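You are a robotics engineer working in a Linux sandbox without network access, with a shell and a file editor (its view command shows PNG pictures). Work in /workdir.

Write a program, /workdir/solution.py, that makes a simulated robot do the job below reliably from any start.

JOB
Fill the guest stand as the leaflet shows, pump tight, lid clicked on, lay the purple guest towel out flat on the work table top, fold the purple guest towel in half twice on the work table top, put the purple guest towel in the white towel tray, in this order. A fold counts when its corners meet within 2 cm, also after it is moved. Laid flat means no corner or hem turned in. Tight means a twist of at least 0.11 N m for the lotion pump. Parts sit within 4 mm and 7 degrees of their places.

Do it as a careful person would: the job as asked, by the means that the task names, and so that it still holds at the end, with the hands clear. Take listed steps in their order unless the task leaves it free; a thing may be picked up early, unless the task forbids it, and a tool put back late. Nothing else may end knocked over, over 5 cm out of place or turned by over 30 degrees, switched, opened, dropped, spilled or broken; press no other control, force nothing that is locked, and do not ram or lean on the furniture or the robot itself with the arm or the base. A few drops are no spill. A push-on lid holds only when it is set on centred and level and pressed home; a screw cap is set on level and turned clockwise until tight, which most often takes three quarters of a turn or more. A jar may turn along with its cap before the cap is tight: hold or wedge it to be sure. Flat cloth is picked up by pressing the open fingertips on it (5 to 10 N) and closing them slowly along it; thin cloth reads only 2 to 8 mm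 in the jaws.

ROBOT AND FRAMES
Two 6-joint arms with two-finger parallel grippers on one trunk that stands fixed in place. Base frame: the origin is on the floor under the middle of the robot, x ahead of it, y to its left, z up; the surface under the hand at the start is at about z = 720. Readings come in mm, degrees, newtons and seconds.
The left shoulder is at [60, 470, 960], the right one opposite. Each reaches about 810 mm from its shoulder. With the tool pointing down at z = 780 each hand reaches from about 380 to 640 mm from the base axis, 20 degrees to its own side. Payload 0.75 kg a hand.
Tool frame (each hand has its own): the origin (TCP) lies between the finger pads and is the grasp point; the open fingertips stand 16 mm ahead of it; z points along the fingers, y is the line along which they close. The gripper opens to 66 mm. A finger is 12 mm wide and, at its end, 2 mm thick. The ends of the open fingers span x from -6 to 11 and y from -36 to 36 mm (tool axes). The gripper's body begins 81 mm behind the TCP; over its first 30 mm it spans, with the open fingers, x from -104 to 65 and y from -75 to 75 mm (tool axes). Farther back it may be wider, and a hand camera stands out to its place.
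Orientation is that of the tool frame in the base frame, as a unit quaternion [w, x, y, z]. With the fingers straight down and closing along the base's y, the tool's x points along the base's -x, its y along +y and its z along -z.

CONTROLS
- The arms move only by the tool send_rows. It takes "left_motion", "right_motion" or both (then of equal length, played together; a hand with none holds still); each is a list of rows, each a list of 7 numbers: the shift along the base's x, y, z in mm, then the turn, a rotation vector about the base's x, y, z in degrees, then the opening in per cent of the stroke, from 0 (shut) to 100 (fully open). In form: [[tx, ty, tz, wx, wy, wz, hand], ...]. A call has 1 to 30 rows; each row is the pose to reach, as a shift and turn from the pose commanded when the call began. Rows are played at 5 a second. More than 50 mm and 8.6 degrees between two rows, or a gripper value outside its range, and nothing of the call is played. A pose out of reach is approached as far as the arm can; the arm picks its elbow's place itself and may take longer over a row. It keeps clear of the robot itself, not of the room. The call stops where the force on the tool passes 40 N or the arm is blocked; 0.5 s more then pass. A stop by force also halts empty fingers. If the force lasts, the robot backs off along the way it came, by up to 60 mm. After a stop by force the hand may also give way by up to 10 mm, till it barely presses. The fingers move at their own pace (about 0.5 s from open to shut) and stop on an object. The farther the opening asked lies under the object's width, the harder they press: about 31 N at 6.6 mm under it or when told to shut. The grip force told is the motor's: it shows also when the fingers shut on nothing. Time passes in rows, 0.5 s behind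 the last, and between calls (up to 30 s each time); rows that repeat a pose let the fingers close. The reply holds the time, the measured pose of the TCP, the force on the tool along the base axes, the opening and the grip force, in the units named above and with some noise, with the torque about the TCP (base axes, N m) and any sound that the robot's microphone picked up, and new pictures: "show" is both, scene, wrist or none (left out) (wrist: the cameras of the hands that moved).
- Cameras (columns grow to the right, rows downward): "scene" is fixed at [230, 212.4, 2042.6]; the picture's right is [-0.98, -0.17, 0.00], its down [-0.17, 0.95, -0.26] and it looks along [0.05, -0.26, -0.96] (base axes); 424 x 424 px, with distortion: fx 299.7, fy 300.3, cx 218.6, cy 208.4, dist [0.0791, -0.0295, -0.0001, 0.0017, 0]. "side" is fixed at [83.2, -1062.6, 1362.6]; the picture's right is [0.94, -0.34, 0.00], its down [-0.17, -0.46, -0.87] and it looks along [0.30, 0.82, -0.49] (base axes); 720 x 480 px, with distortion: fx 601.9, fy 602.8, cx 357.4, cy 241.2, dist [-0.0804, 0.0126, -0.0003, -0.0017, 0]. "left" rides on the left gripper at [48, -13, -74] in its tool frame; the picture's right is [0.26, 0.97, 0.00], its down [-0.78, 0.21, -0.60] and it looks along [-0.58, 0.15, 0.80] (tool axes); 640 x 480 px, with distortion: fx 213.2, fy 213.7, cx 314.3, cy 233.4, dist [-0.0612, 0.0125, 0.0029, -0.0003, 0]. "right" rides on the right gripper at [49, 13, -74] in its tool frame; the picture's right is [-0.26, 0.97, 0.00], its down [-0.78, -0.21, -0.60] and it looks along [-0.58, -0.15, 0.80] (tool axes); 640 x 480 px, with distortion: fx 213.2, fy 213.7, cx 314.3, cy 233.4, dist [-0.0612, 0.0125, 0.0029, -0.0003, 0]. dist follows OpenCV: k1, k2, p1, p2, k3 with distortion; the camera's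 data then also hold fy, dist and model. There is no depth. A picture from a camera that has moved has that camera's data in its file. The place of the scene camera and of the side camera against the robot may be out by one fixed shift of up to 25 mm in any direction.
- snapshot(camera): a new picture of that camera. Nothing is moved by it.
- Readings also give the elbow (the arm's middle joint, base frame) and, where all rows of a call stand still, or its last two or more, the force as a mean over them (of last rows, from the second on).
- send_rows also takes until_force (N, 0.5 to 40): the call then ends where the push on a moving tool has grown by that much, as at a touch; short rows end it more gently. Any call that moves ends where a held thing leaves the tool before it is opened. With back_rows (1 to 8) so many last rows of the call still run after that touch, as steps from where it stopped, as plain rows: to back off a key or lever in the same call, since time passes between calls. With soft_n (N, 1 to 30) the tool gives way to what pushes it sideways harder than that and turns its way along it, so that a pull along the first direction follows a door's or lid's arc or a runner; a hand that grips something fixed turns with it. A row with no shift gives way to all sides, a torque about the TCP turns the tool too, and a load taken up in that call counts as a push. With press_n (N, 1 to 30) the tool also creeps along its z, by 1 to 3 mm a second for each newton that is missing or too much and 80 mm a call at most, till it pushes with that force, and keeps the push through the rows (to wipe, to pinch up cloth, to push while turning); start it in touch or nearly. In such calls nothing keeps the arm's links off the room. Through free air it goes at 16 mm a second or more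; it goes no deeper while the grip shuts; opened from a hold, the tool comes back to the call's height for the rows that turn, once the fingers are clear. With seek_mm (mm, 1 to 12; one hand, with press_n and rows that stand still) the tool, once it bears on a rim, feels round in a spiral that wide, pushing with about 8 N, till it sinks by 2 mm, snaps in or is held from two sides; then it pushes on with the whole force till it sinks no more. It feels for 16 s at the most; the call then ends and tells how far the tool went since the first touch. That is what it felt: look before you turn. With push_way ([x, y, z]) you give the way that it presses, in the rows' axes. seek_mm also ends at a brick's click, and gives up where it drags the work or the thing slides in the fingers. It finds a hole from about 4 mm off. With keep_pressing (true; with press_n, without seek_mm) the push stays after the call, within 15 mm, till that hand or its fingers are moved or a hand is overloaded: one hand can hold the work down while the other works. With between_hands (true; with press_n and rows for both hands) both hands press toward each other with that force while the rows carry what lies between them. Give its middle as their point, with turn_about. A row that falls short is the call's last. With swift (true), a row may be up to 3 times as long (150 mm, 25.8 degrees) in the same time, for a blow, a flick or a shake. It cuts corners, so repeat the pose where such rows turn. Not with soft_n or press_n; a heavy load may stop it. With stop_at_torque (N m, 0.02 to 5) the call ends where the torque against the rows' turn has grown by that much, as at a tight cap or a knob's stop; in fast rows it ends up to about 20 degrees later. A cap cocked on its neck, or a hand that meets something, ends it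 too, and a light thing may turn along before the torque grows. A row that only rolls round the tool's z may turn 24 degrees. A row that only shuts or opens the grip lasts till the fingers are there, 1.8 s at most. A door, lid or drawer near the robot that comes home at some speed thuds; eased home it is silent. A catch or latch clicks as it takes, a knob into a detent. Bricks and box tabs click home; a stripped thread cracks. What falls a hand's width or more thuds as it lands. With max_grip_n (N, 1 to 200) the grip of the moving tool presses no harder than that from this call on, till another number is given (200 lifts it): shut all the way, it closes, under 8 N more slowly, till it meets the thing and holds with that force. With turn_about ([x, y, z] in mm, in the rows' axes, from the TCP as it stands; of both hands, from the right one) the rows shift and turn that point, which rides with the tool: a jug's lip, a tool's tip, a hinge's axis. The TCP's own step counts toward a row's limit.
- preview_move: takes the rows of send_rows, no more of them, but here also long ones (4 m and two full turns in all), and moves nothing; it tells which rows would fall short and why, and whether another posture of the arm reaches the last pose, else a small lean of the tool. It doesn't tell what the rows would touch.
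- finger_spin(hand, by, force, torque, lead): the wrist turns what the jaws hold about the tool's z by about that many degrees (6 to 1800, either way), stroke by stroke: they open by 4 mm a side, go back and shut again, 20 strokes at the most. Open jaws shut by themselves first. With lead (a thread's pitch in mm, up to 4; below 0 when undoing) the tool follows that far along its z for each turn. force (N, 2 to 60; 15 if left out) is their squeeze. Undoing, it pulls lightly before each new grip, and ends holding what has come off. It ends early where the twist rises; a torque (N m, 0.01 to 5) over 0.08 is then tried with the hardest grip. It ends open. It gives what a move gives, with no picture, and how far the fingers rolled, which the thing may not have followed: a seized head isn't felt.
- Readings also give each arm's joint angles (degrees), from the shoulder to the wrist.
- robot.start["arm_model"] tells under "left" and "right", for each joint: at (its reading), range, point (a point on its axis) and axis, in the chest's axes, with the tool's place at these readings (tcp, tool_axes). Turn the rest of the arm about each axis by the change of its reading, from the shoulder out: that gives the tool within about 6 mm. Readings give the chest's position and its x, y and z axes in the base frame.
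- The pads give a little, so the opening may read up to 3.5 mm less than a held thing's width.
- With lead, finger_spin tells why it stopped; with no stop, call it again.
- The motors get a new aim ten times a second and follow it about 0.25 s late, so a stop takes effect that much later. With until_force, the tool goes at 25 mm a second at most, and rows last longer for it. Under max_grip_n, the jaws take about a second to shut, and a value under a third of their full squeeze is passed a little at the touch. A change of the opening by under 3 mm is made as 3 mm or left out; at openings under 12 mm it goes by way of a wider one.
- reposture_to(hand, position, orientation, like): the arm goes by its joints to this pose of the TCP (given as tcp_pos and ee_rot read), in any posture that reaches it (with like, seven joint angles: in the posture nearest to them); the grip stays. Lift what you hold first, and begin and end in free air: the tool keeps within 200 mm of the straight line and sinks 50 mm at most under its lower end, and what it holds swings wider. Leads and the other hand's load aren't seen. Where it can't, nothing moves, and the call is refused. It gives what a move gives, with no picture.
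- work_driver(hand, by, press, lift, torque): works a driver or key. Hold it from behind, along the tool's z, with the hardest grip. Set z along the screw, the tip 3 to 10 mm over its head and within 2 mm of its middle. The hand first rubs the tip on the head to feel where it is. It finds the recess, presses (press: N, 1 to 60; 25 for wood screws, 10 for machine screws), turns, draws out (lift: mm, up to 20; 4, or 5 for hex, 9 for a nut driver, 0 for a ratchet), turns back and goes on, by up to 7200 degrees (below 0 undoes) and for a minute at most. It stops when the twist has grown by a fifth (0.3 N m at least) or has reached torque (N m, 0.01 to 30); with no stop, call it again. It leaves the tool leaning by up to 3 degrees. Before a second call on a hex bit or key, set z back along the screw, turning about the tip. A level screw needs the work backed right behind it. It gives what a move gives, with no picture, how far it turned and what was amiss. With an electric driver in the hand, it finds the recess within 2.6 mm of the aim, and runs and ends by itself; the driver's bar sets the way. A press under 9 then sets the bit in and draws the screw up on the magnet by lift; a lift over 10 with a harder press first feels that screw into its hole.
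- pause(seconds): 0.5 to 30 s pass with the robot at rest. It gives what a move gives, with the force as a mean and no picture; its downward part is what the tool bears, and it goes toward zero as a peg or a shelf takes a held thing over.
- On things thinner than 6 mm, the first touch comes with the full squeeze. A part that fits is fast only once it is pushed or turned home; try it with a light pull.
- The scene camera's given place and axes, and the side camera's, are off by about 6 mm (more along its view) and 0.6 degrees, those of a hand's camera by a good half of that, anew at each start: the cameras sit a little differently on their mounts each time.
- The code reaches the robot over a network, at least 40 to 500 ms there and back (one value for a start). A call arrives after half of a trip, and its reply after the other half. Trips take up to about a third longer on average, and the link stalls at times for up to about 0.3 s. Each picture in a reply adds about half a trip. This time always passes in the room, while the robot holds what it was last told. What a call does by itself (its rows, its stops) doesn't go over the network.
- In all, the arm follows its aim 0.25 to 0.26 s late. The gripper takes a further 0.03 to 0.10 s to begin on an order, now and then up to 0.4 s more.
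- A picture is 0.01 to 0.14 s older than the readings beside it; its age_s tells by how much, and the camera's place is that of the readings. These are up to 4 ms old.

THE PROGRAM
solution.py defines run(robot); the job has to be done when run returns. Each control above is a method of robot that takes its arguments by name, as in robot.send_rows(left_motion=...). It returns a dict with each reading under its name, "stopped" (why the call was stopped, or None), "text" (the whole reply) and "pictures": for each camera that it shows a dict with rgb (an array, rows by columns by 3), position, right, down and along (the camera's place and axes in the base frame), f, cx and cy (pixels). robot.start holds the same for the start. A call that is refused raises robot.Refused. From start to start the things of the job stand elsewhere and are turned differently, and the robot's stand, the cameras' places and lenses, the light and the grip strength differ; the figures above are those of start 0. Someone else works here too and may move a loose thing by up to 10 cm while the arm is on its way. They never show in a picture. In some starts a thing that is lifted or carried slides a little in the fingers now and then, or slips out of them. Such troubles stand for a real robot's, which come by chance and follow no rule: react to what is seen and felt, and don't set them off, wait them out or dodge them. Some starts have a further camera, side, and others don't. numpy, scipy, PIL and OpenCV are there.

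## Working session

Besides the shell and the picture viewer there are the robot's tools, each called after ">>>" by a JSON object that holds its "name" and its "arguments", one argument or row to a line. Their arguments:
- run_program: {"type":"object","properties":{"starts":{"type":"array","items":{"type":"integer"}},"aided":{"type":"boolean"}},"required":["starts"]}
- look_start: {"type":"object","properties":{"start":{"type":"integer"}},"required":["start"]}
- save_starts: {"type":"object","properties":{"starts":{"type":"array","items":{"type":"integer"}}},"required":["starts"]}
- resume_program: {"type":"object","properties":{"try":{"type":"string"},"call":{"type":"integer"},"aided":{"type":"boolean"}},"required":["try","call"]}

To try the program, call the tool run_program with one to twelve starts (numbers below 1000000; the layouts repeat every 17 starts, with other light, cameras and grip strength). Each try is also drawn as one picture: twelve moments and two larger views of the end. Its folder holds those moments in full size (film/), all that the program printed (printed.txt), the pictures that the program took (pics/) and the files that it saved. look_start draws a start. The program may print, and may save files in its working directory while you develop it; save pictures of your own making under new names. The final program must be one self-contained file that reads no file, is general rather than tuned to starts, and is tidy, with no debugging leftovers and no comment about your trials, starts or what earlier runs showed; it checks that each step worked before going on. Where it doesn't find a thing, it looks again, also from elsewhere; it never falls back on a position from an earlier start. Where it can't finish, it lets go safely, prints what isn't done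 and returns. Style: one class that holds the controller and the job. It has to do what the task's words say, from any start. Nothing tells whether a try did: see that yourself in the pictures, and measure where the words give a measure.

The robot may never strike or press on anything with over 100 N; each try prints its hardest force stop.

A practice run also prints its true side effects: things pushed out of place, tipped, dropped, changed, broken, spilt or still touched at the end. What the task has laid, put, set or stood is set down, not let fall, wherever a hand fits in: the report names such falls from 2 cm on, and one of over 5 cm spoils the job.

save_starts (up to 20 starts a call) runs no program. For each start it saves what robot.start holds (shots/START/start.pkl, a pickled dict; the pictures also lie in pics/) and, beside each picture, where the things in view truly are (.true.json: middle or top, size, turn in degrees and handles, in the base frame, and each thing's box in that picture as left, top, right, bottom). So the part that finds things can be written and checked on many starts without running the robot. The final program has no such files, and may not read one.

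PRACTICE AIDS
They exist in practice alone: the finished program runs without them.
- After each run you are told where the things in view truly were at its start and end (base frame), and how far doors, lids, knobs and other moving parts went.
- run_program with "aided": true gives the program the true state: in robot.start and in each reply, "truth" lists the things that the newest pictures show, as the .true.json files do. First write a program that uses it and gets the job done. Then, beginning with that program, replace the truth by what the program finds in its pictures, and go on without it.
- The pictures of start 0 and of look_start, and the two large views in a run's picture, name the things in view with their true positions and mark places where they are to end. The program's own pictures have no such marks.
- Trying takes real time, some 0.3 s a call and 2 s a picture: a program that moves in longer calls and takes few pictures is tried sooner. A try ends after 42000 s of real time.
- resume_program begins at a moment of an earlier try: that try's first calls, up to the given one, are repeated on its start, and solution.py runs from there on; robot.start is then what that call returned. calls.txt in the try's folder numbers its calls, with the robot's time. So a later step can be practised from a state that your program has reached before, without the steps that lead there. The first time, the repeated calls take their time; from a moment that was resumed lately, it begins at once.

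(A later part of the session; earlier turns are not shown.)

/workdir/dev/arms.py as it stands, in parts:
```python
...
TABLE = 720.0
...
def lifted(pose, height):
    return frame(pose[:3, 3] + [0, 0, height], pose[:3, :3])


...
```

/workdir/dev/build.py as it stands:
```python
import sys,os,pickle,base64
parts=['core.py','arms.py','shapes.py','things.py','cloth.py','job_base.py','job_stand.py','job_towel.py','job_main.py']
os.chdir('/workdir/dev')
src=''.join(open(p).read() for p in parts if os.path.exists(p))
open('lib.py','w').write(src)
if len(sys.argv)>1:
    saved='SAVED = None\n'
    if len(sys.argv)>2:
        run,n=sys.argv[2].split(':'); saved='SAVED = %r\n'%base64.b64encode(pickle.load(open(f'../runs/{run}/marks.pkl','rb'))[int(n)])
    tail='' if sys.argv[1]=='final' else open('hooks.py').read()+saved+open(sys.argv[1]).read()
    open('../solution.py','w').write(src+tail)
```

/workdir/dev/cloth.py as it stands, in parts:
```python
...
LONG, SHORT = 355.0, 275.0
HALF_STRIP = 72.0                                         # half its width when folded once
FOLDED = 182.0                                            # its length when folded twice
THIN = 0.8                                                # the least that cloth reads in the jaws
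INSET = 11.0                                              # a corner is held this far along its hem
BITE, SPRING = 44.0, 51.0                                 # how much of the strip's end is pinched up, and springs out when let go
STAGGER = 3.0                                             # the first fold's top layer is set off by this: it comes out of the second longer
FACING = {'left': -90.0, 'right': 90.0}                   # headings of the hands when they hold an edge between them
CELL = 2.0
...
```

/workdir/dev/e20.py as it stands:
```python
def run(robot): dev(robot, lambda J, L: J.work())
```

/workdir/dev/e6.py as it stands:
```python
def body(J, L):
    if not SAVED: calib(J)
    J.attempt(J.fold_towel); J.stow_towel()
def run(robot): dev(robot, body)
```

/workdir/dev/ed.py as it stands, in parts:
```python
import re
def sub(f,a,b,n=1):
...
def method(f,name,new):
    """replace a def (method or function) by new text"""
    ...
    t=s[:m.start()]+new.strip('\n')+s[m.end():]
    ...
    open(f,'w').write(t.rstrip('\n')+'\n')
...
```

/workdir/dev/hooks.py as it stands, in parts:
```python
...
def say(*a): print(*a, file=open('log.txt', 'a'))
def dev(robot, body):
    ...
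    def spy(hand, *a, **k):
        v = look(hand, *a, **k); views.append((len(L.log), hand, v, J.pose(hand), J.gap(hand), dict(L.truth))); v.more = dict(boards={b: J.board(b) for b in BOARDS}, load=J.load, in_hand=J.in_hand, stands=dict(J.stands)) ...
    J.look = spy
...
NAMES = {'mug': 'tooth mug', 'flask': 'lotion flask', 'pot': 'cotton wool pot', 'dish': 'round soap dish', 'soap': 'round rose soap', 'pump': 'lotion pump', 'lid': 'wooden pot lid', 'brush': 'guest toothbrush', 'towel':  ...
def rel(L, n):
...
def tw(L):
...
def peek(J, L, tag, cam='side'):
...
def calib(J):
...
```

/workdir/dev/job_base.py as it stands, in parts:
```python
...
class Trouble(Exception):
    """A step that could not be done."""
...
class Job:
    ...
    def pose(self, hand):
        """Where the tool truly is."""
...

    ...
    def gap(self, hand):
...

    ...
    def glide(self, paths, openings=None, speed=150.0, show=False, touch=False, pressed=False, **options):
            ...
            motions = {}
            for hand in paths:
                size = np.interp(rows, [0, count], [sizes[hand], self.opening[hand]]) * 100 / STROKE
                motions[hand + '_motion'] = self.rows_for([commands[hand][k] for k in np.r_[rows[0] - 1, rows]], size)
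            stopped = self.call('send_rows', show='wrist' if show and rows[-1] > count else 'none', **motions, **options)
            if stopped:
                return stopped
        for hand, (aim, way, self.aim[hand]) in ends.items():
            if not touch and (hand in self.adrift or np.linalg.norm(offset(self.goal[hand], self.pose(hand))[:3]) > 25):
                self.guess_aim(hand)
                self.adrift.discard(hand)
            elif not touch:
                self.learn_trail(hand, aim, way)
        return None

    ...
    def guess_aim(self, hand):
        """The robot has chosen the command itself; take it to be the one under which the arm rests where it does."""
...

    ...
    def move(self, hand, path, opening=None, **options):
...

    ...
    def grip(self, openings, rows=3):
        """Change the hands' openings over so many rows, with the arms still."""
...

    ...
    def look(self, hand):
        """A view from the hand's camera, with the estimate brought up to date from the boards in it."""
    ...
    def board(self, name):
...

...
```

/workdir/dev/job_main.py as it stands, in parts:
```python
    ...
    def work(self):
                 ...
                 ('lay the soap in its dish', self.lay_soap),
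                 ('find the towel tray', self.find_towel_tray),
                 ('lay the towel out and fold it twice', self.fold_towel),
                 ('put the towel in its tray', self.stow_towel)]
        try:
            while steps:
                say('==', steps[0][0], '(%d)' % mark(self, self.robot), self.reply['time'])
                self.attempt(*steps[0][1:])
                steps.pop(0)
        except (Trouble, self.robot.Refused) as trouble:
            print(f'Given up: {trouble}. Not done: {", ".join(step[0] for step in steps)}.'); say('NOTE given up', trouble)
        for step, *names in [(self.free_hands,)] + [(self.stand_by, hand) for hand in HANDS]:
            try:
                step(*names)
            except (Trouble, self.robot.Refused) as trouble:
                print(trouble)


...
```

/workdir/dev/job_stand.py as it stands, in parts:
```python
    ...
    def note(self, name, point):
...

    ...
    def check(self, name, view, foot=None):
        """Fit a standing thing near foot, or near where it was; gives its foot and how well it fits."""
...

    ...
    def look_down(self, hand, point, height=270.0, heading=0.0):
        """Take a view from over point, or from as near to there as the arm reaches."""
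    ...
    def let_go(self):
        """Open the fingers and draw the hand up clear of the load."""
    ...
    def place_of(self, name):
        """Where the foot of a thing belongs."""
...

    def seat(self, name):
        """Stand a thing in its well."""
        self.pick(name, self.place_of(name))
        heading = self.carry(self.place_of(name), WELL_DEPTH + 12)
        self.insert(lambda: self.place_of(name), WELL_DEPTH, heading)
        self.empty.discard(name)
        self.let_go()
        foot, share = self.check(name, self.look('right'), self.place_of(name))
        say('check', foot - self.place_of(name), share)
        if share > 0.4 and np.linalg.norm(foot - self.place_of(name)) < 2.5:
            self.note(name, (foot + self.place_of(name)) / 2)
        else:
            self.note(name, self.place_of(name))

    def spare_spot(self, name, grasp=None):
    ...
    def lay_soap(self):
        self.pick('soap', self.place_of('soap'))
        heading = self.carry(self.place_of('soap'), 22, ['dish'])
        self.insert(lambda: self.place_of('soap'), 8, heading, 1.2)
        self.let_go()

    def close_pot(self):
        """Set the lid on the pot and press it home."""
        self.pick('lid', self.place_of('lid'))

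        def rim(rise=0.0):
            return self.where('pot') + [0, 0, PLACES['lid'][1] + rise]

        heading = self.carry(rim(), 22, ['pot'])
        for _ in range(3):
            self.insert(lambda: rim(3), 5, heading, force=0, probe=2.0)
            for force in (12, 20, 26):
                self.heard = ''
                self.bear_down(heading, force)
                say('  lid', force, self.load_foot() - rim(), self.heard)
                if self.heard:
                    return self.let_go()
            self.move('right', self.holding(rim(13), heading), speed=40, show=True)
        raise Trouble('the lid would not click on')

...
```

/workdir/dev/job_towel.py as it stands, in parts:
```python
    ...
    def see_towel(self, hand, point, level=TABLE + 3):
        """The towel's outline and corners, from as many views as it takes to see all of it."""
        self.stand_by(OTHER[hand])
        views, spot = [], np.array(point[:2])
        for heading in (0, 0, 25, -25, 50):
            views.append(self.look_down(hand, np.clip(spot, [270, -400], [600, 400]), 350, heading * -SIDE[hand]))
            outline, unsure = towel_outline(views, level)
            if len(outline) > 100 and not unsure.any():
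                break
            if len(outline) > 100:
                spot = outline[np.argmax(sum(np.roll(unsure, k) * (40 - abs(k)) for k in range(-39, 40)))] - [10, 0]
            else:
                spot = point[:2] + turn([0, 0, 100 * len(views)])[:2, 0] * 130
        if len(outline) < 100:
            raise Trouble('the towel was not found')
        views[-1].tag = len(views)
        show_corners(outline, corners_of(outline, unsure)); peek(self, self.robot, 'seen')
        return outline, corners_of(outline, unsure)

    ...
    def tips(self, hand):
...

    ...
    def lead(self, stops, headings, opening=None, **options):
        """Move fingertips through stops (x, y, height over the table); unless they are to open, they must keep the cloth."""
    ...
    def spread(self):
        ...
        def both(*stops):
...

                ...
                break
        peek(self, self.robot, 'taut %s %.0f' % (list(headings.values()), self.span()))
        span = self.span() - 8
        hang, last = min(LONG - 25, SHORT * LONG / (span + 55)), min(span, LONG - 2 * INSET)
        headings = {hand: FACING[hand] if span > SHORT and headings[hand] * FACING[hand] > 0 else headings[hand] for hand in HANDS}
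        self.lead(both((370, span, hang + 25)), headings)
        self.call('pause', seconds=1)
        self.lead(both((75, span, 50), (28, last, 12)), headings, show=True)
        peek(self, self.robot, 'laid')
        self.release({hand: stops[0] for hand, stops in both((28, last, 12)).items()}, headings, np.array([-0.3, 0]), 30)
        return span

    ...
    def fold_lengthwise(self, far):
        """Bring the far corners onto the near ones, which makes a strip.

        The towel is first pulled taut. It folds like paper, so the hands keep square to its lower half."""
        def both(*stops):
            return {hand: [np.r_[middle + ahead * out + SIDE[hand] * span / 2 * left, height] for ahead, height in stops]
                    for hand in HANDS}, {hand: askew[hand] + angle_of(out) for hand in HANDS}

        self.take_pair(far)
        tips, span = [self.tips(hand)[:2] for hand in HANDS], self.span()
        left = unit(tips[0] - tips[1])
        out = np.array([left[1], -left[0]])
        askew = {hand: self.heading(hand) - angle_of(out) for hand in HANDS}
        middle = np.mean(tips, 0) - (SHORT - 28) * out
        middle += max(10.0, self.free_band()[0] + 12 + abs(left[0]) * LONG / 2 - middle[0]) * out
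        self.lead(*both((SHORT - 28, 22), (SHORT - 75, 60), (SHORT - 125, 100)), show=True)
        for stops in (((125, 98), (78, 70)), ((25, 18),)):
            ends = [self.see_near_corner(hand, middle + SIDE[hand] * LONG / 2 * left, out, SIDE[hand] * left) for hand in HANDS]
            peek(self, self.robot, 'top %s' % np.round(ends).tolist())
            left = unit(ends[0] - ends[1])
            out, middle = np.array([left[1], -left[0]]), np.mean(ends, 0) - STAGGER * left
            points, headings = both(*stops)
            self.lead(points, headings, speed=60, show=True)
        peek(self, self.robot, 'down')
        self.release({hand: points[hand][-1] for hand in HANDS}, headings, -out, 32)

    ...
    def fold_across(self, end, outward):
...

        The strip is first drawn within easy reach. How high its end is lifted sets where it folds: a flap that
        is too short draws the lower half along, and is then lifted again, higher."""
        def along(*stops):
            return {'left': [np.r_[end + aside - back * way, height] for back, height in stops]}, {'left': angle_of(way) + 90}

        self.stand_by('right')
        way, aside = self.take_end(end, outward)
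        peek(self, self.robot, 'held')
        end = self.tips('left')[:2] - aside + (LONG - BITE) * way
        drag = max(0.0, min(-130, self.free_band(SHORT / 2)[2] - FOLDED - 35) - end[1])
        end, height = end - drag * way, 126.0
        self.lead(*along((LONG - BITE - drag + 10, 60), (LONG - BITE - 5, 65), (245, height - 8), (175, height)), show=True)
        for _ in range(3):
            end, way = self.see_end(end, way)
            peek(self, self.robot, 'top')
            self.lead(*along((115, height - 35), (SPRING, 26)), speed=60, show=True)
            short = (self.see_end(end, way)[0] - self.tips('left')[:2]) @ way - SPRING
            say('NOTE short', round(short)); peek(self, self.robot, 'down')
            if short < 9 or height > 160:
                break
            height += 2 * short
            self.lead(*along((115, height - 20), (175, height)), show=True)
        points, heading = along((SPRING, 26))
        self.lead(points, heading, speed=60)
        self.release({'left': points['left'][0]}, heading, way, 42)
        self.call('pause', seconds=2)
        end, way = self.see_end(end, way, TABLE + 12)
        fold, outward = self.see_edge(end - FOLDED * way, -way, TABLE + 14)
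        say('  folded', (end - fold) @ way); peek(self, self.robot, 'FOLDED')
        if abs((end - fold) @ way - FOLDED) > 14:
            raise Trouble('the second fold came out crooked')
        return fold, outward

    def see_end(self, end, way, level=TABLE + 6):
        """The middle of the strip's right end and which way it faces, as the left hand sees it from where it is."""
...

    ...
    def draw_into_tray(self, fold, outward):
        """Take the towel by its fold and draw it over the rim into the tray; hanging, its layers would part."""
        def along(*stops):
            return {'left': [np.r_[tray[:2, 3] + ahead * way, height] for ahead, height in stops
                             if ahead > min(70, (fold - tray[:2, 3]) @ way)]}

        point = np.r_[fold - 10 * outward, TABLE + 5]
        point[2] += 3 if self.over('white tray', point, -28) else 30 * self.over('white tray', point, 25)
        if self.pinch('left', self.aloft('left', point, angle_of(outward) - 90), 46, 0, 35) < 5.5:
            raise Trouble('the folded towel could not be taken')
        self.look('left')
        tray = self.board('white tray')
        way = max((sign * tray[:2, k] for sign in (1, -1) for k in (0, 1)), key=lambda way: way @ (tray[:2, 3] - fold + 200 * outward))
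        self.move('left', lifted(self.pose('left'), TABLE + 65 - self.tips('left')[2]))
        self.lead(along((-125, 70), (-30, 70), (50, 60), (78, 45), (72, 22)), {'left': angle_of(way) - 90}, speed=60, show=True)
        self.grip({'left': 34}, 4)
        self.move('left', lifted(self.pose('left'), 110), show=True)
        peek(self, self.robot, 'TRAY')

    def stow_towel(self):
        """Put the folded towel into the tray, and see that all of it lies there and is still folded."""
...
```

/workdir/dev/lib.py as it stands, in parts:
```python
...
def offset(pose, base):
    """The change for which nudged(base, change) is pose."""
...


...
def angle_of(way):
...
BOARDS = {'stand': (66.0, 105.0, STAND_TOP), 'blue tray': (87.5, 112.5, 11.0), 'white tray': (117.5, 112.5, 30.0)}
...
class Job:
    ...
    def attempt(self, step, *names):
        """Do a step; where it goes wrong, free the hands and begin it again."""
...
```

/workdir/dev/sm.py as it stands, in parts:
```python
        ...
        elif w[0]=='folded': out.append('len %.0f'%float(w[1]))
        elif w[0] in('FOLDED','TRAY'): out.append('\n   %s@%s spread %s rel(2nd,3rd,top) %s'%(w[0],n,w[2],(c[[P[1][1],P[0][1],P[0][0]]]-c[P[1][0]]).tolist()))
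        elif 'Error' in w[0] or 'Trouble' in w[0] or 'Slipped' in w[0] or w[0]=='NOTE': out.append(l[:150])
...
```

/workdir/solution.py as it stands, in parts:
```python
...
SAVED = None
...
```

```bash
cd /workdir/dev; cat > p3.py <<'E'
from ed import *
f='job_base.py'
sub(f,'''            if not touch and (hand in self.adrift or np.linalg.norm(offset(self.goal[hand], self.pose(hand))[:3]) > 25):
                self.guess_aim(hand)
                self.adrift.discard(hand)
            elif not touch:
''','''            if touch or pressed:
                continue
            if hand in self.adrift or np.linalg.norm(offset(self.goal[hand], self.pose(hand))[:3]) > 25:
                self.guess_aim(hand)
                self.adrift.discard(hand)
            else:
''')
f='job_towel.py'
sub('cloth.py',"BITE, SPRING = 44.0, 51.0","BITE, SPRING = 44.0, 41.0")
sub('cloth.py',"FOLDED = 182.0","FOLDED = 174.0")
sub(f,"end, height = end - drag * way, 126.0","end, height = end - drag * way, 126.0")
sub(f,'''        for _ in range(3):
            end, way = self.see_end(end, way)
            peek(self, self.robot, 'top')
            self.lead(*along((115, height - 35), (SPRING, 26)), speed=60, show=True)
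            short = (self.see_end(end, way)[0] - self.tips('left')[:2]) @ way - SPRING
            say('NOTE short', round(short)); peek(self, self.robot, 'down')
            if short < 9 or height > 160:
                break
            height += 2 * short
            self.lead(*along((115, height - 20), (175, height)), show=True)
        points, heading = along((SPRING, 26))
''','''        for tries_left in range(4, -1, -1):
            end, way = self.see_end(end, way)
            height = self.tips('left')[2] - TABLE
            self.lead(*along((115, height - 35), (SPRING - 10, 26)), speed=60, show=True)
            end, way = self.see_end(end, way)
            short = (end - self.tips('left')[:2]) @ way - SPRING
            say('NOTE h', round(height), 'short', round(short)); peek(self, self.robot, 'down')
            if short < 4 or not tries_left:
                break
            height += 0.8 * short + 1
            self.lead(*along((115, height - 25), (175, height)), show=True)
        points, heading = along((SPRING + short, 26))
''')
sub(f,"        peek(self, self.robot, 'held')\n","        say('NOTE aside', aside.round(), self.gap('left'))\n")
sub(f,"(SHORT - 75, 60), (SHORT - 125, 100)), show=True)\n","(SHORT - 75, 60), (SHORT - 105, 84)))\n        self.lead(*both((SHORT - 125, 98)), speed=40, show=True)\n")
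sub(f,"for stops in (((125, 98), (78, 70)),","for stops in (((125, 96), (78, 70)),")
sub(f,'''(78, 45), (72, 22)), {'left': angle_of(way) - 90}, speed=60, show=True)
        self.grip({'left': 34}, 4)
''','''(78, 45), (72, 25)), {'left': angle_of(way) - 90}, speed=60, show=True)
        peek(self, self.robot, 'OVER')
        self.move('left', lifted(self.pose('left'), TABLE + 12 - self.tips('left')[2]), speed=20, touch=True)
        self.grip({'left': 46}, 10)
''')
open('e6.py','w').write('''def body(J, L):
    if not SAVED: calib(J)
    else: J.adrift = set(); J.halved = tw(L)[1] < 0.6
    J.attempt(J.fold_towel); J.stow_towel()
def run(robot): dev(robot, body)
''')
sub('sm.py',"in('FOLDED','TRAY')","in('FOLDED','TRAY','OVER')")
E
python p3.py && python build.py e6.py 046_start8:124
```

```text
(no output)
```

>>> {"name": "resume_program", "arguments": {
  "try": "046_start8",
  "call": 124,
  "aided": true
}}

```text
start 8: the program ran to its end; ended at 447 s after 35 calls; force stops 0; side effects: none; picture: runs/047_start8/film.png
truly, at the start (base frame, mm): guest stand middle [510.0, -390.0, 745.0], turned -90.0 degrees; round soap dish middle [375.0, -315.0, 739.0], turned -90.0 degrees; round rose soap middle [310.0, -315.0, 736.0], turned -90.0 degrees; tooth mug middle [376.0, -388.0, 763.0], turned -90.0 degrees; guest toothbrush middle [275.0, -406.0, 736.0], turned 0.0 degrees; lotion flask middle [311.0, -372.0, 763.0], turned -90.0 degrees; cotton wool pot middle [316.0, -433.0, 745.0], turned -90.0 degrees; lotion pump middle [368.0, -470.0, 759.0], turned -90.0 degrees; wooden pot lid middle [478.0, -442.0, 756.0], turned -90.0 degrees; purple guest towel middle [426.0, -70.0, 739.0], its own corners [[344.0, 19.0, 724.0],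 [419.0, -93.0, 723.0], [344.0, -180.0, 723.0], [556.0, -42.0, 723.0]], 30% lying open; work table top top [600.0, -38.0, 720.0], turned -90.0 degrees; guest towel tray top [421.0, 283.0, 725.0], turned -73.0 degrees; toiletries tray middle [328.0, -390.0, 745.0], turned -90.0 degrees; white towel tray middle [421.0, 283.0, 735.0], turned -73.0 degrees
truly, at the end (base frame, mm): guest stand middle [510.0, -390.0, 745.0], turned -90.0 degrees; round soap dish middle [375.0, -315.0, 739.0], turned -90.0 degrees; round rose soap middle [310.0, -315.0, 736.0], turned -90.0 degrees; tooth mug middle [376.0, -388.0, 763.0], turned -90.0 degrees; guest toothbrush middle [275.0, -406.0, 736.0], turned 0.0 degrees; lotion flask middle [311.0, -372.0, 763.0], turned -90.0 degrees; cotton wool pot middle [316.0, -433.0, 745.0], turned -90.0 degrees; lotion pump middle [368.0, -470.0, 759.0], turned -90.0 degrees; wooden pot lid middle [478.0, -442.0, 756.0], turned -90.0 degrees; purple guest towel middle [427.0, 287.0, 738.0], its own corners [[391.0, 178.0, 743.0], [379.0, 192.0, 734.0], [392.0, 195.0, 728.0], [387.0, 189.0, 747.0]], 27% lying open; work table top top [600.0, -38.0, 720.0], turned -90.0 degrees; guest towel tray top [421.0, 283.0, 725.0], turned -73.0 degrees; toiletries tray middle [328.0, -390.0, 745.0], turned -90.0 degrees; white towel tray middle [421.0, 283.0, 735.0], turned -73.0 degrees
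```

```bash
cd /workdir/dev; python sm.py 047; python build.py e6.py 046_start13:222
```

```text
047_start8 0.51@127 
   FOLD1 top-bottom L[-2, -9, 4] R[-14, 2, 14] size [354.4 141.1] 0.91 NOTE aside [-0.  0.] 6.6 NOTE h 124 short -8 len 182 
   FOLDED@143 spread 16.0 rel(2nd,3rd,top) [[-16, 2, 5], [-8, -12, 16], [-6, -5, 20]] 
   OVER@152 spread 18.0 rel(2nd,3rd,top) [[-13, -2, 6], [-1, -16, 15], [-5, -6, 19]] 
   TRAY@156 spread 18.0 rel(2nd,3rd,top) [[-13, -3, 6], [-1, -17, 15], [-5, -6, 19]] 0.27@159 NOTE stowed [186.1 144.4] [ 80.8  94.4 720. ]
```

>>> {"name": "resume_program", "arguments": {
  "try": "046_start13",
  "call": 222,
  "aided": true
}}

```text
start 13: the program ran to its end; ended at 726 s after 34 calls; force stops 0; side effects: none; picture: runs/048_start13/film.png
truly, at the start (base frame, mm): guest stand middle [460.0, -490.0, 745.0], turned -90.0 degrees; round soap dish middle [325.0, -415.0, 739.0], turned -90.0 degrees; round rose soap middle [260.0, -415.0, 736.0], turned -90.0 degrees; tooth mug middle [326.0, -488.0, 763.0], turned -90.0 degrees; guest toothbrush middle [225.0, -506.0, 736.0], turned 0.0 degrees; lotion flask middle [261.0, -472.0, 763.0], turned -90.0 degrees; cotton wool pot middle [266.0, -533.0, 745.0], turned -90.0 degrees; lotion pump middle [318.0, -570.0, 759.0], turned -90.0 degrees; wooden pot lid middle [428.0, -542.0, 756.0], turned -90.0 degrees; purple guest towel middle [376.0, -170.0, 739.0], its own corners [[294.0, -81.0, 724.0], [369.0, -193.0, 723.0], [294.0, -280.0, 723.0], [506.0, -142.0, 723.0]], 30% lying open; work table top top [550.0, -138.0, 720.0], turned -90.0 degrees; guest towel tray top [363.0, 159.0, 725.0], turned -92.0 degrees; toiletries tray middle [278.0, -490.0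, 745.0], turned -90.0 degrees; white towel tray middle [363.0, 159.0, 735.0], turned -92.0 degrees
truly, at the end (base frame, mm): guest stand middle [460.0, -490.0, 745.0], turned -90.0 degrees; round soap dish middle [325.0, -415.0, 739.0], turned -90.0 degrees; round rose soap middle [260.0, -415.0, 736.0], turned -90.0 degrees; tooth mug middle [326.0, -488.0, 763.0], turned -90.0 degrees; guest toothbrush middle [225.0, -506.0, 736.0], turned 0.0 degrees; lotion flask middle [261.0, -472.0, 763.0], turned -90.0 degrees; cotton wool pot middle [266.0, -533.0, 745.0], turned -90.0 degrees; lotion pump middle [318.0, -570.0, 759.0], turned -90.0 degrees; wooden pot lid middle [428.0, -542.0, 756.0], turned -90.0 degrees; purple guest towel middle [355.0, 170.0, 737.0], its own corners [[286.0, 92.0, 748.0], [280.0, 97.0, 728.0], [284.0, 99.0, 734.0], [286.0, 81.0, 743.0]], 26% lying open; work table top top [550.0, -138.0, 720.0], turned -90.0 degrees; guest towel tray top [362.0, 167.0, 725.0], turned -92.0 degrees; white towel tray middle [362.0, 167.0, 735.0], turned -92.0 degrees; toiletries tray middle [278.0, -490.0, 745.0], turned -90.0 degrees
truly, parts that move: shipping carton left wall turns from 90 (shut) to 0 (open) degrees: 2 at the start, 2 to 2 on the way, 2 at the end; shipping carton left bottom flap turns from 90 (shut) to 0 (open) degrees: 0 at the start, 0 to 0 on the way, 0 at the end
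```

```bash
cd /workdir/dev; python sm.py 048
```

```text
048_start13 0.51@225 
   FOLD1 top-bottom L[-3, -8, 12] R[7, -3, 5] size [364.9 138.2] 0.93 NOTE aside [0. 0.] 6.5 NOTE h 127 short 1 len 180 
   FOLDED@241 spread 20.0 rel(2nd,3rd,top) [[7, -1, 6], [11, -17, 16], [12, -7, 19]] 
   OVER@250 spread 18.0 rel(2nd,3rd,top) [[4, 1, 6], [6, -17, 15], [6, -6, 20]] 
   TRAY@254 spread 18.0 rel(2nd,3rd,top) [[4, 2, 6], [6, -16, 15], [6, -5, 20]] 0.26@256 NOTE stowed [186.5 143.7] [ 80.1  94.6 720. ]
```

```bash
cd /workdir/dev; cat > p4.py <<'E'
from ed import *
f='job_towel.py'
method(f,'release','''
    def release(self, points, headings, way, opening, sweep=((33, 8),)):
        """Open the fingers at points while they go on this way, so that they drag nothing back.

        The sweep (ahead, up) then strokes the hem out."""
        def stops(*steps):
            return {hand: [point + np.r_[ahead * way, rise] for ahead, rise in steps] for hand, point in points.items()}

        self.lead(stops((opening / 2 - 4, 0)), headings, opening, speed=20)
        self.lead(stops(*sweep, (sweep[-1][0], 80)), headings, opening, speed=50, show=True)
''')
sub(f,"heading, way, 42)","heading, way, 42, ((19, 20), (45, 28)))")
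sub(f,'''            end, way = self.see_end(end, way)
            short = (end - self.tips('left')[:2]) @ way - SPRING
''','''            end = end + (self.see_end(end, way)[0] - end) @ way * way
            short = (end - self.tips('left')[:2]) @ way - SPRING
''')
sub(f,"(SPRING - 10, 26)), speed=60, show=True)","(SPRING - 3, 26)), speed=60, show=True)")
sub(f,"end - drag * way, 126.0","end - drag * way, 122.0")
sub(f,'''        points, heading = along((SPRING + short, 26))
        self.lead(points, heading, speed=60)
''','''        points, heading = along((SPRING + short, 26))
''')
sub(f,"        for tries_left in range(4, -1, -1):\n","        aside = aside + [SKEW, 0]\n        for tries_left in range(4, -1, -1):\n")
sub('cloth.py',"FACING = ","SKEW = 4.0                                                # the second fold's flap springs back by this, away from the first fold\nFACING = ")
sub(f,"(78, 45), (72, 25))","(74, 45), (64, 25))")
sub(f,"if ahead > min(70,","if ahead > min(60,")
sub(f,"        peek(self, self.robot, 'OVER')\n","")
sub(f,"        peek(self, self.robot, 'laid')\n","")
f='job_stand.py'
sub(f,'''        foot, share = self.check(name, self.look('right'), self.place_of(name))
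        say('check', foot - self.place_of(name), share)
        if share > 0.4 and np.linalg.norm(foot - self.place_of(name)) < 2.5:
            self.note(name, (foot + self.place_of(name)) / 2)
        else:
            self.note(name, self.place_of(name))
''','''        self.confirm(name)

    def confirm(self, name):
        """See that a thing which has just been let go stands in its place."""
        place = self.place_of(name)
        foot, share = self.check(name, self.look('right'), place)
        say('check', name, foot - place, round(share, 2), rel(self.robot, name))
        if share > 0.4 and np.linalg.norm(foot - place) < 2.5:
            return self.note(name, (foot + place) / 2)
        foot, share = self.check(name, self.look_down('right', place - [40, 0, 0], 240), self.place_of(name))
        say('check again', foot - self.place_of(name), round(share, 2))
        if (share < 0.3 or np.linalg.norm(foot - self.place_of(name)) > 5) and name not in ('soap', 'lid'):
            raise Trouble(f'the {name} is not in its place')
        self.note(name, self.place_of(name))
''')
sub(f,"heading, 1.2)\n        self.let_go()\n","heading, 1.2)\n        self.let_go()\n        self.confirm('soap')\n")
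sub(f,"                    return self.let_go()\n","                    self.let_go()\n                    return self.confirm('lid')\n")
sub('job_main.py',"                steps.pop(0)\n","                steps.pop(0)\n                if len(steps) == 3: self.look_down('right', self.board('stand')[:3, 3]); say('STAND', [rel(self.robot, n)[5:] for n in list(NAMES)[:8]])\n")
E
python p4.py && python build.py e20.py && python -c "import lib"
```

```text
(no output)
```

>>> {"name": "run_program", "arguments": {
  "starts": [3,17,18,19,21,22,23,24,26,27,30,33],
  "aided": true
}}

```text
start 3: the simulator could not run this start; take another

start 17: the simulator could not run this start; take another

start 18: the program did not end by itself; ended at 973 s after 378 calls; force stops 0; side effects: guest lid is still touched; picture: runs/049_start18/film.png
truly, at the start (base frame, mm): guest stand middle [510.0, -390.0, 745.0], turned -90.0 degrees; round soap dish middle [375.0, -315.0, 739.0], turned -90.0 degrees; round rose soap middle [310.0, -315.0, 736.0], turned -90.0 degrees; tooth mug middle [376.0, -388.0, 763.0], turned -90.0 degrees; guest toothbrush middle [275.0, -406.0, 736.0], turned 0.0 degrees; lotion flask middle [311.0, -372.0, 763.0], turned -90.0 degrees; cotton wool pot middle [316.0, -433.0, 745.0], turned -90.0 degrees; lotion pump middle [368.0, -470.0, 759.0], turned -90.0 degrees; wooden pot lid middle [478.0, -442.0, 756.0], turned -90.0 degrees; purple guest towel middle [426.0, -70.0, 739.0], its own corners [[344.0, 19.0, 724.0], [419.0, -93.0, 723.0], [344.0, -180.0, 723.0], [556.0, -42.0, 723.0]], 30% lying open; work table top top [600.0, -38.0, 720.0], turned -90.0 degrees; guest towel tray top [403.0, 280.0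, 725.0], turned -89.0 degrees; toiletries tray middle [328.0, -390.0, 745.0], turned -90.0 degrees; white towel tray middle [403.0, 280.0, 735.0], turned -89.0 degrees
truly, at the end (base frame, mm): guest stand middle [511.0, -390.0, 745.0], turned -90.0 degrees; round soap dish middle [478.0, -349.0, 744.0], turned -90.0 degrees; round rose soap middle [310.0, -315.0, 736.0], turned -90.0 degrees; tooth mug middle [539.0, -394.0, 768.0], turned -90.0 degrees; guest toothbrush middle [547.0, -468.0, 807.0], turned -90.0 degrees; lotion flask middle [541.0, -321.0, 768.0], turned -154.0 degrees; cotton wool pot middle [480.0, -443.0, 750.0], turned -60.0 degrees; lotion pump middle [535.0, -321.0, 795.0], turned -91.0 degrees; wooden pot lid middle [480.0, -441.0, 784.0], turned -111.0 degrees; purple guest towel middle [426.0, -70.0, 739.0], its own corners [[344.0, 19.0, 724.0], [419.0, -93.0, 723.0], [344.0, -180.0, 723.0], [556.0, -42.0, 723.0]], 30% lying open; work table top top [600.0, -38.0, 720.0], turned -90.0 degrees; guest towel tray top [403.0, 280.0, 725.0], turned -89.0 degrees; toiletries tray middle [328.0, -390.0, 745.0], turned -90.0 degrees; damp guest towel middle [452.0, -822.0, 775.0], its own corners [[543.0, -791.0, 763.0], [444.0, -736.0, 763.0], [294.0, -914.0, 763.0], [549.0, -928.0, 764.0]], 49% lying open; white towel tray middle [403.0, 280.0, 735.0], turned -89.0 degrees; wet flannel middle [747.0, -780.0, 775.0], its own corners [[873.0, -762.0, 763.0], [786.0, -758.0, 763.0], [600.0, -811.0, 763.0], [793.0, -874.0, 763.0]], 49% lying open
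the lid would not go into its place; trying again
the lid would not go into its place; trying again

start 19: the simulator could not run this start; take another

start 21: the simulator could not run this start; take another

start 22: the simulator could not run this start; take another

start 23: the program ran to its end; ended at 1417 s after 530 calls; force stops 0; side effects: none; picture: runs/049_start23/film.png
truly, at the start (base frame, mm): guest stand middle [560.0, -390.0, 745.0], turned -90.0 degrees; round soap dish middle [416.0, -316.0, 739.0], turned -89.0 degrees; round rose soap middle [351.0, -317.0, 736.0], turned -89.0 degrees; tooth mug middle [419.0, -389.0, 763.0], turned -89.0 degrees; guest toothbrush middle [318.0, -409.0, 736.0], turned 1.0 degrees; lotion flask middle [354.0, -374.0, 763.0], turned -89.0 degrees; cotton wool pot middle [360.0, -435.0, 745.0], turned -89.0 degrees; lotion pump middle [412.0, -471.0, 759.0], turned -89.0 degrees; wooden pot lid middle [528.0, -442.0, 756.0], turned -90.0 degrees; purple guest towel middle [476.0, -70.0, 739.0], its own corners [[394.0, 19.0, 724.0], [469.0, -93.0, 723.0], [394.0, -180.0, 723.0], [606.0, -42.0, 723.0]], 30% lying open; work table top top [650.0, -38.0, 720.0], turned -90.0 degrees; guest towel tray top [455.0, 297.0, 725.0], turned -102.0 degrees; toiletries tray middle [371.0, -392.0, 745.0], turned -89.0 degrees; white towel tray middle [455.0, 297.0, 735.0], turned -102.0 degrees
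truly, at the end (base frame, mm): guest stand middle [561.0, -390.0, 745.0], turned -90.0 degrees; round soap dish middle [527.0, -348.0, 744.0], turned -69.0 degrees; round rose soap middle [352.0, -317.0, 736.0], turned -89.0 degrees; tooth mug middle [590.0, -392.0, 768.0], turned -90.0 degrees; guest toothbrush middle [596.0, -467.0, 807.0], turned -90.0 degrees; lotion flask middle [591.0, -321.0, 768.0], turned -145.0 degrees; cotton wool pot middle [529.0, -443.0, 750.0], turned 14.0 degrees; lotion pump middle [586.0, -321.0, 796.0], turned -86.0 degrees; wooden pot lid middle [353.0, -416.0, 737.0], turned -138.0 degrees; purple guest towel middle [476.0, -70.0, 739.0], its own corners [[394.0, 19.0, 724.0], [469.0, -93.0, 723.0], [394.0, -180.0, 723.0], [606.0, -42.0, 723.0]], 30% lying open; work table top top [650.0, -38.0, 720.0], turned -90.0 degrees; guest towel tray top [455.0, 297.0, 725.0], turned -102.0 degrees; toiletries tray middle [372.0, -392.0, 745.0], turned -89.0 degrees; white towel tray middle [455.0, 297.0, 735.0], turned -102.0 degrees
the dish would not go into its place; trying again
the lid would not go into its place; trying again
the lid would not go into its place; trying again
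the lid would not go into its place; trying again
Given up: the lid would not go into its place. Not done: click the lid on, lay the soap in its dish, find the towel tray, lay the towel out and fold it twice, put the towel in its tray.

start 24: the simulator could not run this start; take another

start 26: the simulator could not run this start; take another

start 27: the simulator could not run this start; take another

start 30: the program ran to its end; ended at 1158 s after 395 calls; force stops 11, the hardest at 51 N; side effects: none; picture: runs/049_start30/film.png
truly, at the start (base frame, mm): guest stand middle [460.0, -490.0, 745.0], turned -90.0 degrees; round soap dish middle [325.0, -415.0, 739.0], turned -90.0 degrees; round rose soap middle [260.0, -415.0, 736.0], turned -90.0 degrees; tooth mug middle [326.0, -488.0, 763.0], turned -90.0 degrees; guest toothbrush middle [225.0, -506.0, 736.0], turned 0.0 degrees; lotion flask middle [261.0, -472.0, 763.0], turned -90.0 degrees; cotton wool pot middle [266.0, -533.0, 745.0], turned -90.0 degrees; lotion pump middle [318.0, -570.0, 759.0], turned -90.0 degrees; wooden pot lid middle [428.0, -542.0, 756.0], turned -90.0 degrees; purple guest towel middle [376.0, -170.0, 739.0], its own corners [[294.0, -81.0, 724.0], [369.0, -193.0, 723.0], [294.0, -280.0, 723.0], [506.0, -142.0, 723.0]], 30% lying open; work table top top [550.0, -138.0, 720.0], turned -90.0 degrees; guest towel tray top [363.0, 159.0, 725.0], turned -92.0 degrees; toiletries tray middle [278.0, -490.0, 745.0], turned -90.0 degrees; white towel tray middle [363.0, 159.0, 735.0], turned -92.0 degrees
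truly, at the end (base frame, mm): guest stand middle [474.0, -483.0, 745.0], turned -86.0 degrees; round soap dish middle [323.0, -415.0, 739.0], turned -90.0 degrees; round rose soap middle [259.0, -415.0, 736.0], turned -90.0 degrees; tooth mug middle [503.0, -483.0, 768.0], turned -87.0 degrees; guest toothbrush middle [515.0, -559.0, 807.0], turned -86.0 degrees; lotion flask middle [499.0, -412.0, 768.0], turned -166.0 degrees; cotton wool pot middle [262.0, -521.0, 745.0], turned 4.0 degrees; lotion pump middle [494.0, -412.0, 795.0], turned -82.0 degrees; wooden pot lid middle [373.0, -518.0, 741.0], turned -177.0 degrees; purple guest towel middle [376.0, -170.0, 739.0], its own corners [[294.0, -81.0, 724.0], [369.0, -193.0, 723.0], [294.0, -280.0, 723.0], [506.0, -142.0, 723.0]], 30% lying open; work table top top [550.0, -138.0, 720.0], turned -90.0 degrees; guest towel tray top [363.0, 159.0, 725.0], turned -92.0 degrees; toiletries tray middle [276.0, -490.0, 745.0], turned -90.0 degrees; white towel tray middle [363.0, 159.0, 735.0], turned -92.0 degrees
the pump would not get tight; trying again
the right arm was stopped: the way is out of reach; trying again
the right arm was stopped: the way is out of reach; trying again
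the pot would not go into its place; trying again
Given up: the right arm was stopped: the way is out of reach. Not done: stand the pot in its well, stand the dish in its well, click the lid on, lay the soap in its dish, find the towel tray, lay the towel out and fold it twice, put the towel in its tray.
the right arm was stopped: the way is out of reach

start 33: the simulator could not run this start; take another
```

```bash
cd /workdir/dev; free -m; cat /sys/fs/cgroup/memory.max /sys/fs/cgroup/memory.events 2>/dev/null; df -h /workdir | tail -1; ls -d ../runs/049*; for d in ../runs/049*; do echo $d $(ls $d | tr '\n' ' ') $(grep -c . $d/log.txt) $(grep == $d/log.txt | tail -1); done; tail -3 ../runs/049_start18/printed.txt
```

```text
               total        used        free      shared  buff/cache   available
Mem:            3984         285        3777          13          90        3698
Swap:              0           0           0
/dev/vda        252G  2.9G   79G   4% /
../runs/049_start17
../runs/049_start18
../runs/049_start19
../runs/049_start21
../runs/049_start22
../runs/049_start23
../runs/049_start24
../runs/049_start26
../runs/049_start27
../runs/049_start3
../runs/049_start30
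../runs/049_start33
../runs/049_start17 log.txt pics printed.txt solution.py 43 == screw the pump tight (58) 121.9
../runs/049_start18 calls.txt film film.png log.txt pics printed.txt solution.py 258 == click the lid on (221) 615.9
../runs/049_start19 log.txt pics printed.txt solution.py 26 == stand the flask in its well (18) 39.7
../runs/049_start21 log.txt pics printed.txt solution.py 91 == screw the pump tight (69) 179.1
../runs/049_start22 log.txt pics printed.txt solution.py 113 == turn the nozzle to the front (145) 396.2
../runs/049_start23 calls.txt film film.png log.pkl log.txt marks.pkl pics printed.txt solution.py 417 == click the lid on (313) 931.1
../runs/049_start24 log.txt pics printed.txt solution.py 52 == screw the pump tight (63) 130.5
../runs/049_start26 log.txt pics printed.txt solution.py 165 == click the lid on (234) 682.7
../runs/049_start27 log.txt pics printed.txt solution.py 123 == take the lid off the stand (197) 648.2
../runs/049_start3 log.txt pics printed.txt solution.py 24 == set the pump on the flask (35) 70.6
../runs/049_start30 calls.txt film film.png log.pkl log.txt marks.pkl pics printed.txt solution.py 282 == stand the pot in its well (311) 971.7
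../runs/049_start33 log.txt pics printed.txt solution.py 105 == stand the toothbrush in its socket (142) 397.0
the lid would not go into its place; trying again
the lid would not go into its place; trying again
```

```bash
cd /workdir/dev; python - <<'E'
from ed import *
sub('hooks.py',"v = look(hand, *a, **k); views.append((len(L.log), hand, v, J.pose(hand), J.gap(hand), dict(L.truth))); v.more = dict(boards={b: J.board(b) for b in BOARDS}, load=J.load, in_hand=J.in_hand, stands=dict(J.stands)); return v",
"v = look(hand, *a, **k); w = SimpleNamespace(cam=v.cam, pic={a: b for a, b in v.pic.items() if a != 'rgb'}, more=dict(boards={b: J.board(b) for b in BOARDS}, load=J.load, in_hand=J.in_hand, stands=dict(J.stands))); views.append((len(L.log), hand, w, J.pose(hand), J.gap(hand), dict(L.truth))); return v")
sub('job_towel.py',"        views[-1].tag = len(views)\n","")
E
for s in 18 23 26; do echo "#### $s"; grep -h "^check\|==\|NOTE" ../runs/049_start$s/log.txt | cut -c1-130 | tr '\n' '|'; echo; grep -A22 "== click" ../runs/049_start$s/log.txt | cut -c1-140; done
```

```text
#### 18
== find the things (0) 0.0|== stand the mug in its well (2) 6.0|check mug [-0.6 -0.9  1.2] 0.77 TRUE mug [28. -4. 10.] tilt 0 yaw -90.0|== stand the flask in its well (16) 33.4|check flask [-0.5 -0.7  0.2] 0.65 TRUE flask [30. 69. 10.] tilt 0 yaw 18.0|== set the pump on the flask (40) 77.7|== screw the pump tight (63) 137.4|== turn the nozzle to the front (117) 299.8|== stand the toothbrush in its socket (130) 330.8|== turn the bristles (163) 446.3|== take the lid off the stand (179) 525.3|== stand the pot in its well (190) 552.5|check pot [-0.9 -0.8  0.3] 0.81 TRUE pot [-32. -53.  10.] tilt 0 yaw -60.0|== stand the dish in its well (206) 586.7|check dish [ 0.4 -0.3 -0.2] 0.89 TRUE dish [-33.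  41.  10.] tilt 0 yaw -90.0|== click the lid on (221) 615.9|NOTE the lid would not go into its place 279|NOTE the lid would not go into its place 337|
== click the lid on (221) 615.9
    load 1 0.81 [ 6.1  0.2 28.2] [-0.8 -5.1]
    load 1 0.95 [ 6.1  0.1 28.1] [ 0.2 -3.4]
    load 1 0.88 [ 6.1  0.1 28.1] [ 0.7 -2.4]
    load 1 0.9 [ 6.1  0.1 28.1] [ 0.6 -2.4]
    load 1 0.95 [ 6.1  0.2 28.1] [ 0.5 -1.7]
    load 1 0.98 [ 6.1  0.2 28. ] [ 0.8 -1.3]
  aligned 5 [2.5 6.9 1.3]
  lowered 7.38037194970525 [5.8 7.  5.4] [-1.2, 1.2, 8.8]
    load 1 0.76 [ 6.1  0.4 27.5] [-0.1 -1. ]
    load 1 1.0 [ 6.7  0.2 27.9] [0.5 1.9]
    load 1 1.0 [ 6.8  0.2 27.9] [ 0.1 -0.7]
    load 1 1.0 [ 6.7  0.2 28. ] [-0.1 -0.6]
    load 1 1.0 [ 6.7  0.2 28. ] [-0.1 -0.2]
    load 1 1.0 [ 6.7  0.1 28. ] [0.1 0. ]
  aligned 5 [-0.8  1.2 -0.8]
  lowered 6.918586708373482 [1.9 1.9 4.9] [-6.0, -0.6, 11.8]
    load 1 1.0 [ 6.8  0.  27.9] [0.  0.3]
    load 1 1.0 [ 6.8  0.  28. ] [-0.   0.2]
    load 1 1.0 [ 6.7  0.1 28. ] [-0.2 -0.1]
  aligned 2 [0.5 0.  0.2]
  lowered 7.277342415016278 [3.  1.1 5.3] [-9.3, -0.2, 15.6]
    load 1 0.86 [ 7.2  0.1 28. ] [0.2 0.7]
#### 23
== find the things (0) 0.0|== stand the mug in its well (3) 8.8|check mug [-1.1  0.3  1.4] 0.87 TRUE mug [28. -3. 10.] tilt 0 yaw -89.0|== stand the flask in its well (19) 40.6|check flask [0.5 0.  0.3] 0.7 TRUE flask [31. 70. 10.] tilt 0 yaw 20.0|== set the pump on the flask (35) 81.2|== screw the pump tight (65) 186.3|== turn the nozzle to the front (132) 394.6|== stand the toothbrush in its socket (141) 412.1|== turn the bristles (171) 567.2|== take the lid off the stand (213) 721.3|== stand the pot in its well (225) 750.2|check pot [ 0.8 -0.3  0.2] 0.81 TRUE pot [-32. -52.  10.] tilt 0 yaw 11.0|== stand the dish in its well (239) 782.9|NOTE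 the dish would not go into its place 294|check dish [ 0.1 -0.  -0.3] 0.95 TRUE dish [-33.  42.  10.] tilt 0 yaw -69.0|== click the lid on (313) 931.1|NOTE the lid would not go into its place 361|NOTE the lid would not go into its place 423|NOTE the lid would not go into its place 478|NOTE given up the lid would not go into its place|
== click the lid on (313) 931.1
    load 1 0.93 [ 6.4  0.  27.6] [ 0.5 -0.2]
    load 1 0.98 [ 6.3  0.  27.6] [ 0.6 -0.2]
    load 1 0.98 [ 6.3  0.1 27.6] [0.4 0.1]
    load 1 0.98 [ 6.4  0.1 27.5] [0.2 0.1]
    load 1 0.95 [ 6.3  0.1 27.5] [ 0.1 -0.1]
  aligned 4 [0.2 0.1 0. ]
  lowered 6.754478306284568 [2.7 0.5 4.8] [-7.7, -1.0, 5.5]
    load 1 0.89 [ 7.3  0.3 27.4] [-0.4  1.7]
    load 1 1.0 [ 7.4  0.2 27.1] [-0.4  0.6]
    load 1 1.0 [ 7.4  0.2 27. ] [-0.3  0.1]
    load 1 1.0 [ 7.4  0.2 27. ] [0.  0.1]
  aligned 3 [ 0.4 -0.3 -0.8]
  lowered 7.520968239656554 [1.8 0.7 5.5] [-8.9, -0.4, 9.1]
    load 1 0.98 [ 7.3  0.2 27.1] [ 0.1 -0.1]
    load 1 1.0 [ 7.3  0.2 27. ] [-0.2  0.1]
    load 1 1.0 [ 7.3  0.2 27.1] [0.2 0.1]
    load 1 1.0 [ 7.3  0.2 27.1] [-0.   0.1]
  aligned 3 [-0.2 -0.4  1.2]
  lowered 6.662272815385904 [ 1.8 -1.3  4.7] [-5.4, -0.3, 6.6]
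    load 1 0.95 [ 7.7 -0.1 26.9] [-0.6  0.9]
    load 1 1.0 [ 7.7 -0.  27. ] [-0.2 -0. ]
    load 1 1.0 [ 7.7 -0.1 27. ] [-0.1  0. ]
#### 26
== find the things (0) 0.0|== stand the mug in its well (3) 7.8|check mug [ 0.4 -0.1  1.3] 0.91 TRUE mug [29. -3. 10.] tilt 0 yaw -91.0|== stand the flask in its well (17) 33.9|check flask [-0.2 -0.3  0.1] 0.63 TRUE flask [30. 70. 10.] tilt 0 yaw 19.0|== set the pump on the flask (34) 69.1|== screw the pump tight (61) 131.2|== turn the nozzle to the front (124) 318.9|== stand the toothbrush in its socket (125) 318.9|== turn the bristles (157) 433.2|== take the lid off the stand (172) 545.4|== stand the pot in its well (188) 584.0|check pot [ 0.9 -0.2  0.1] 0.77 TRUE pot [-31. -52.  10.] tilt 0 yaw -41.0|== stand the dish in its well (201) 611.5|check dish [-0.1  0.5  0.1] 0.94 TRUE dish [-33.  42.  10.] tilt 0 yaw -94.0|== click the lid on (234) 682.7|
== click the lid on (234) 682.7
```

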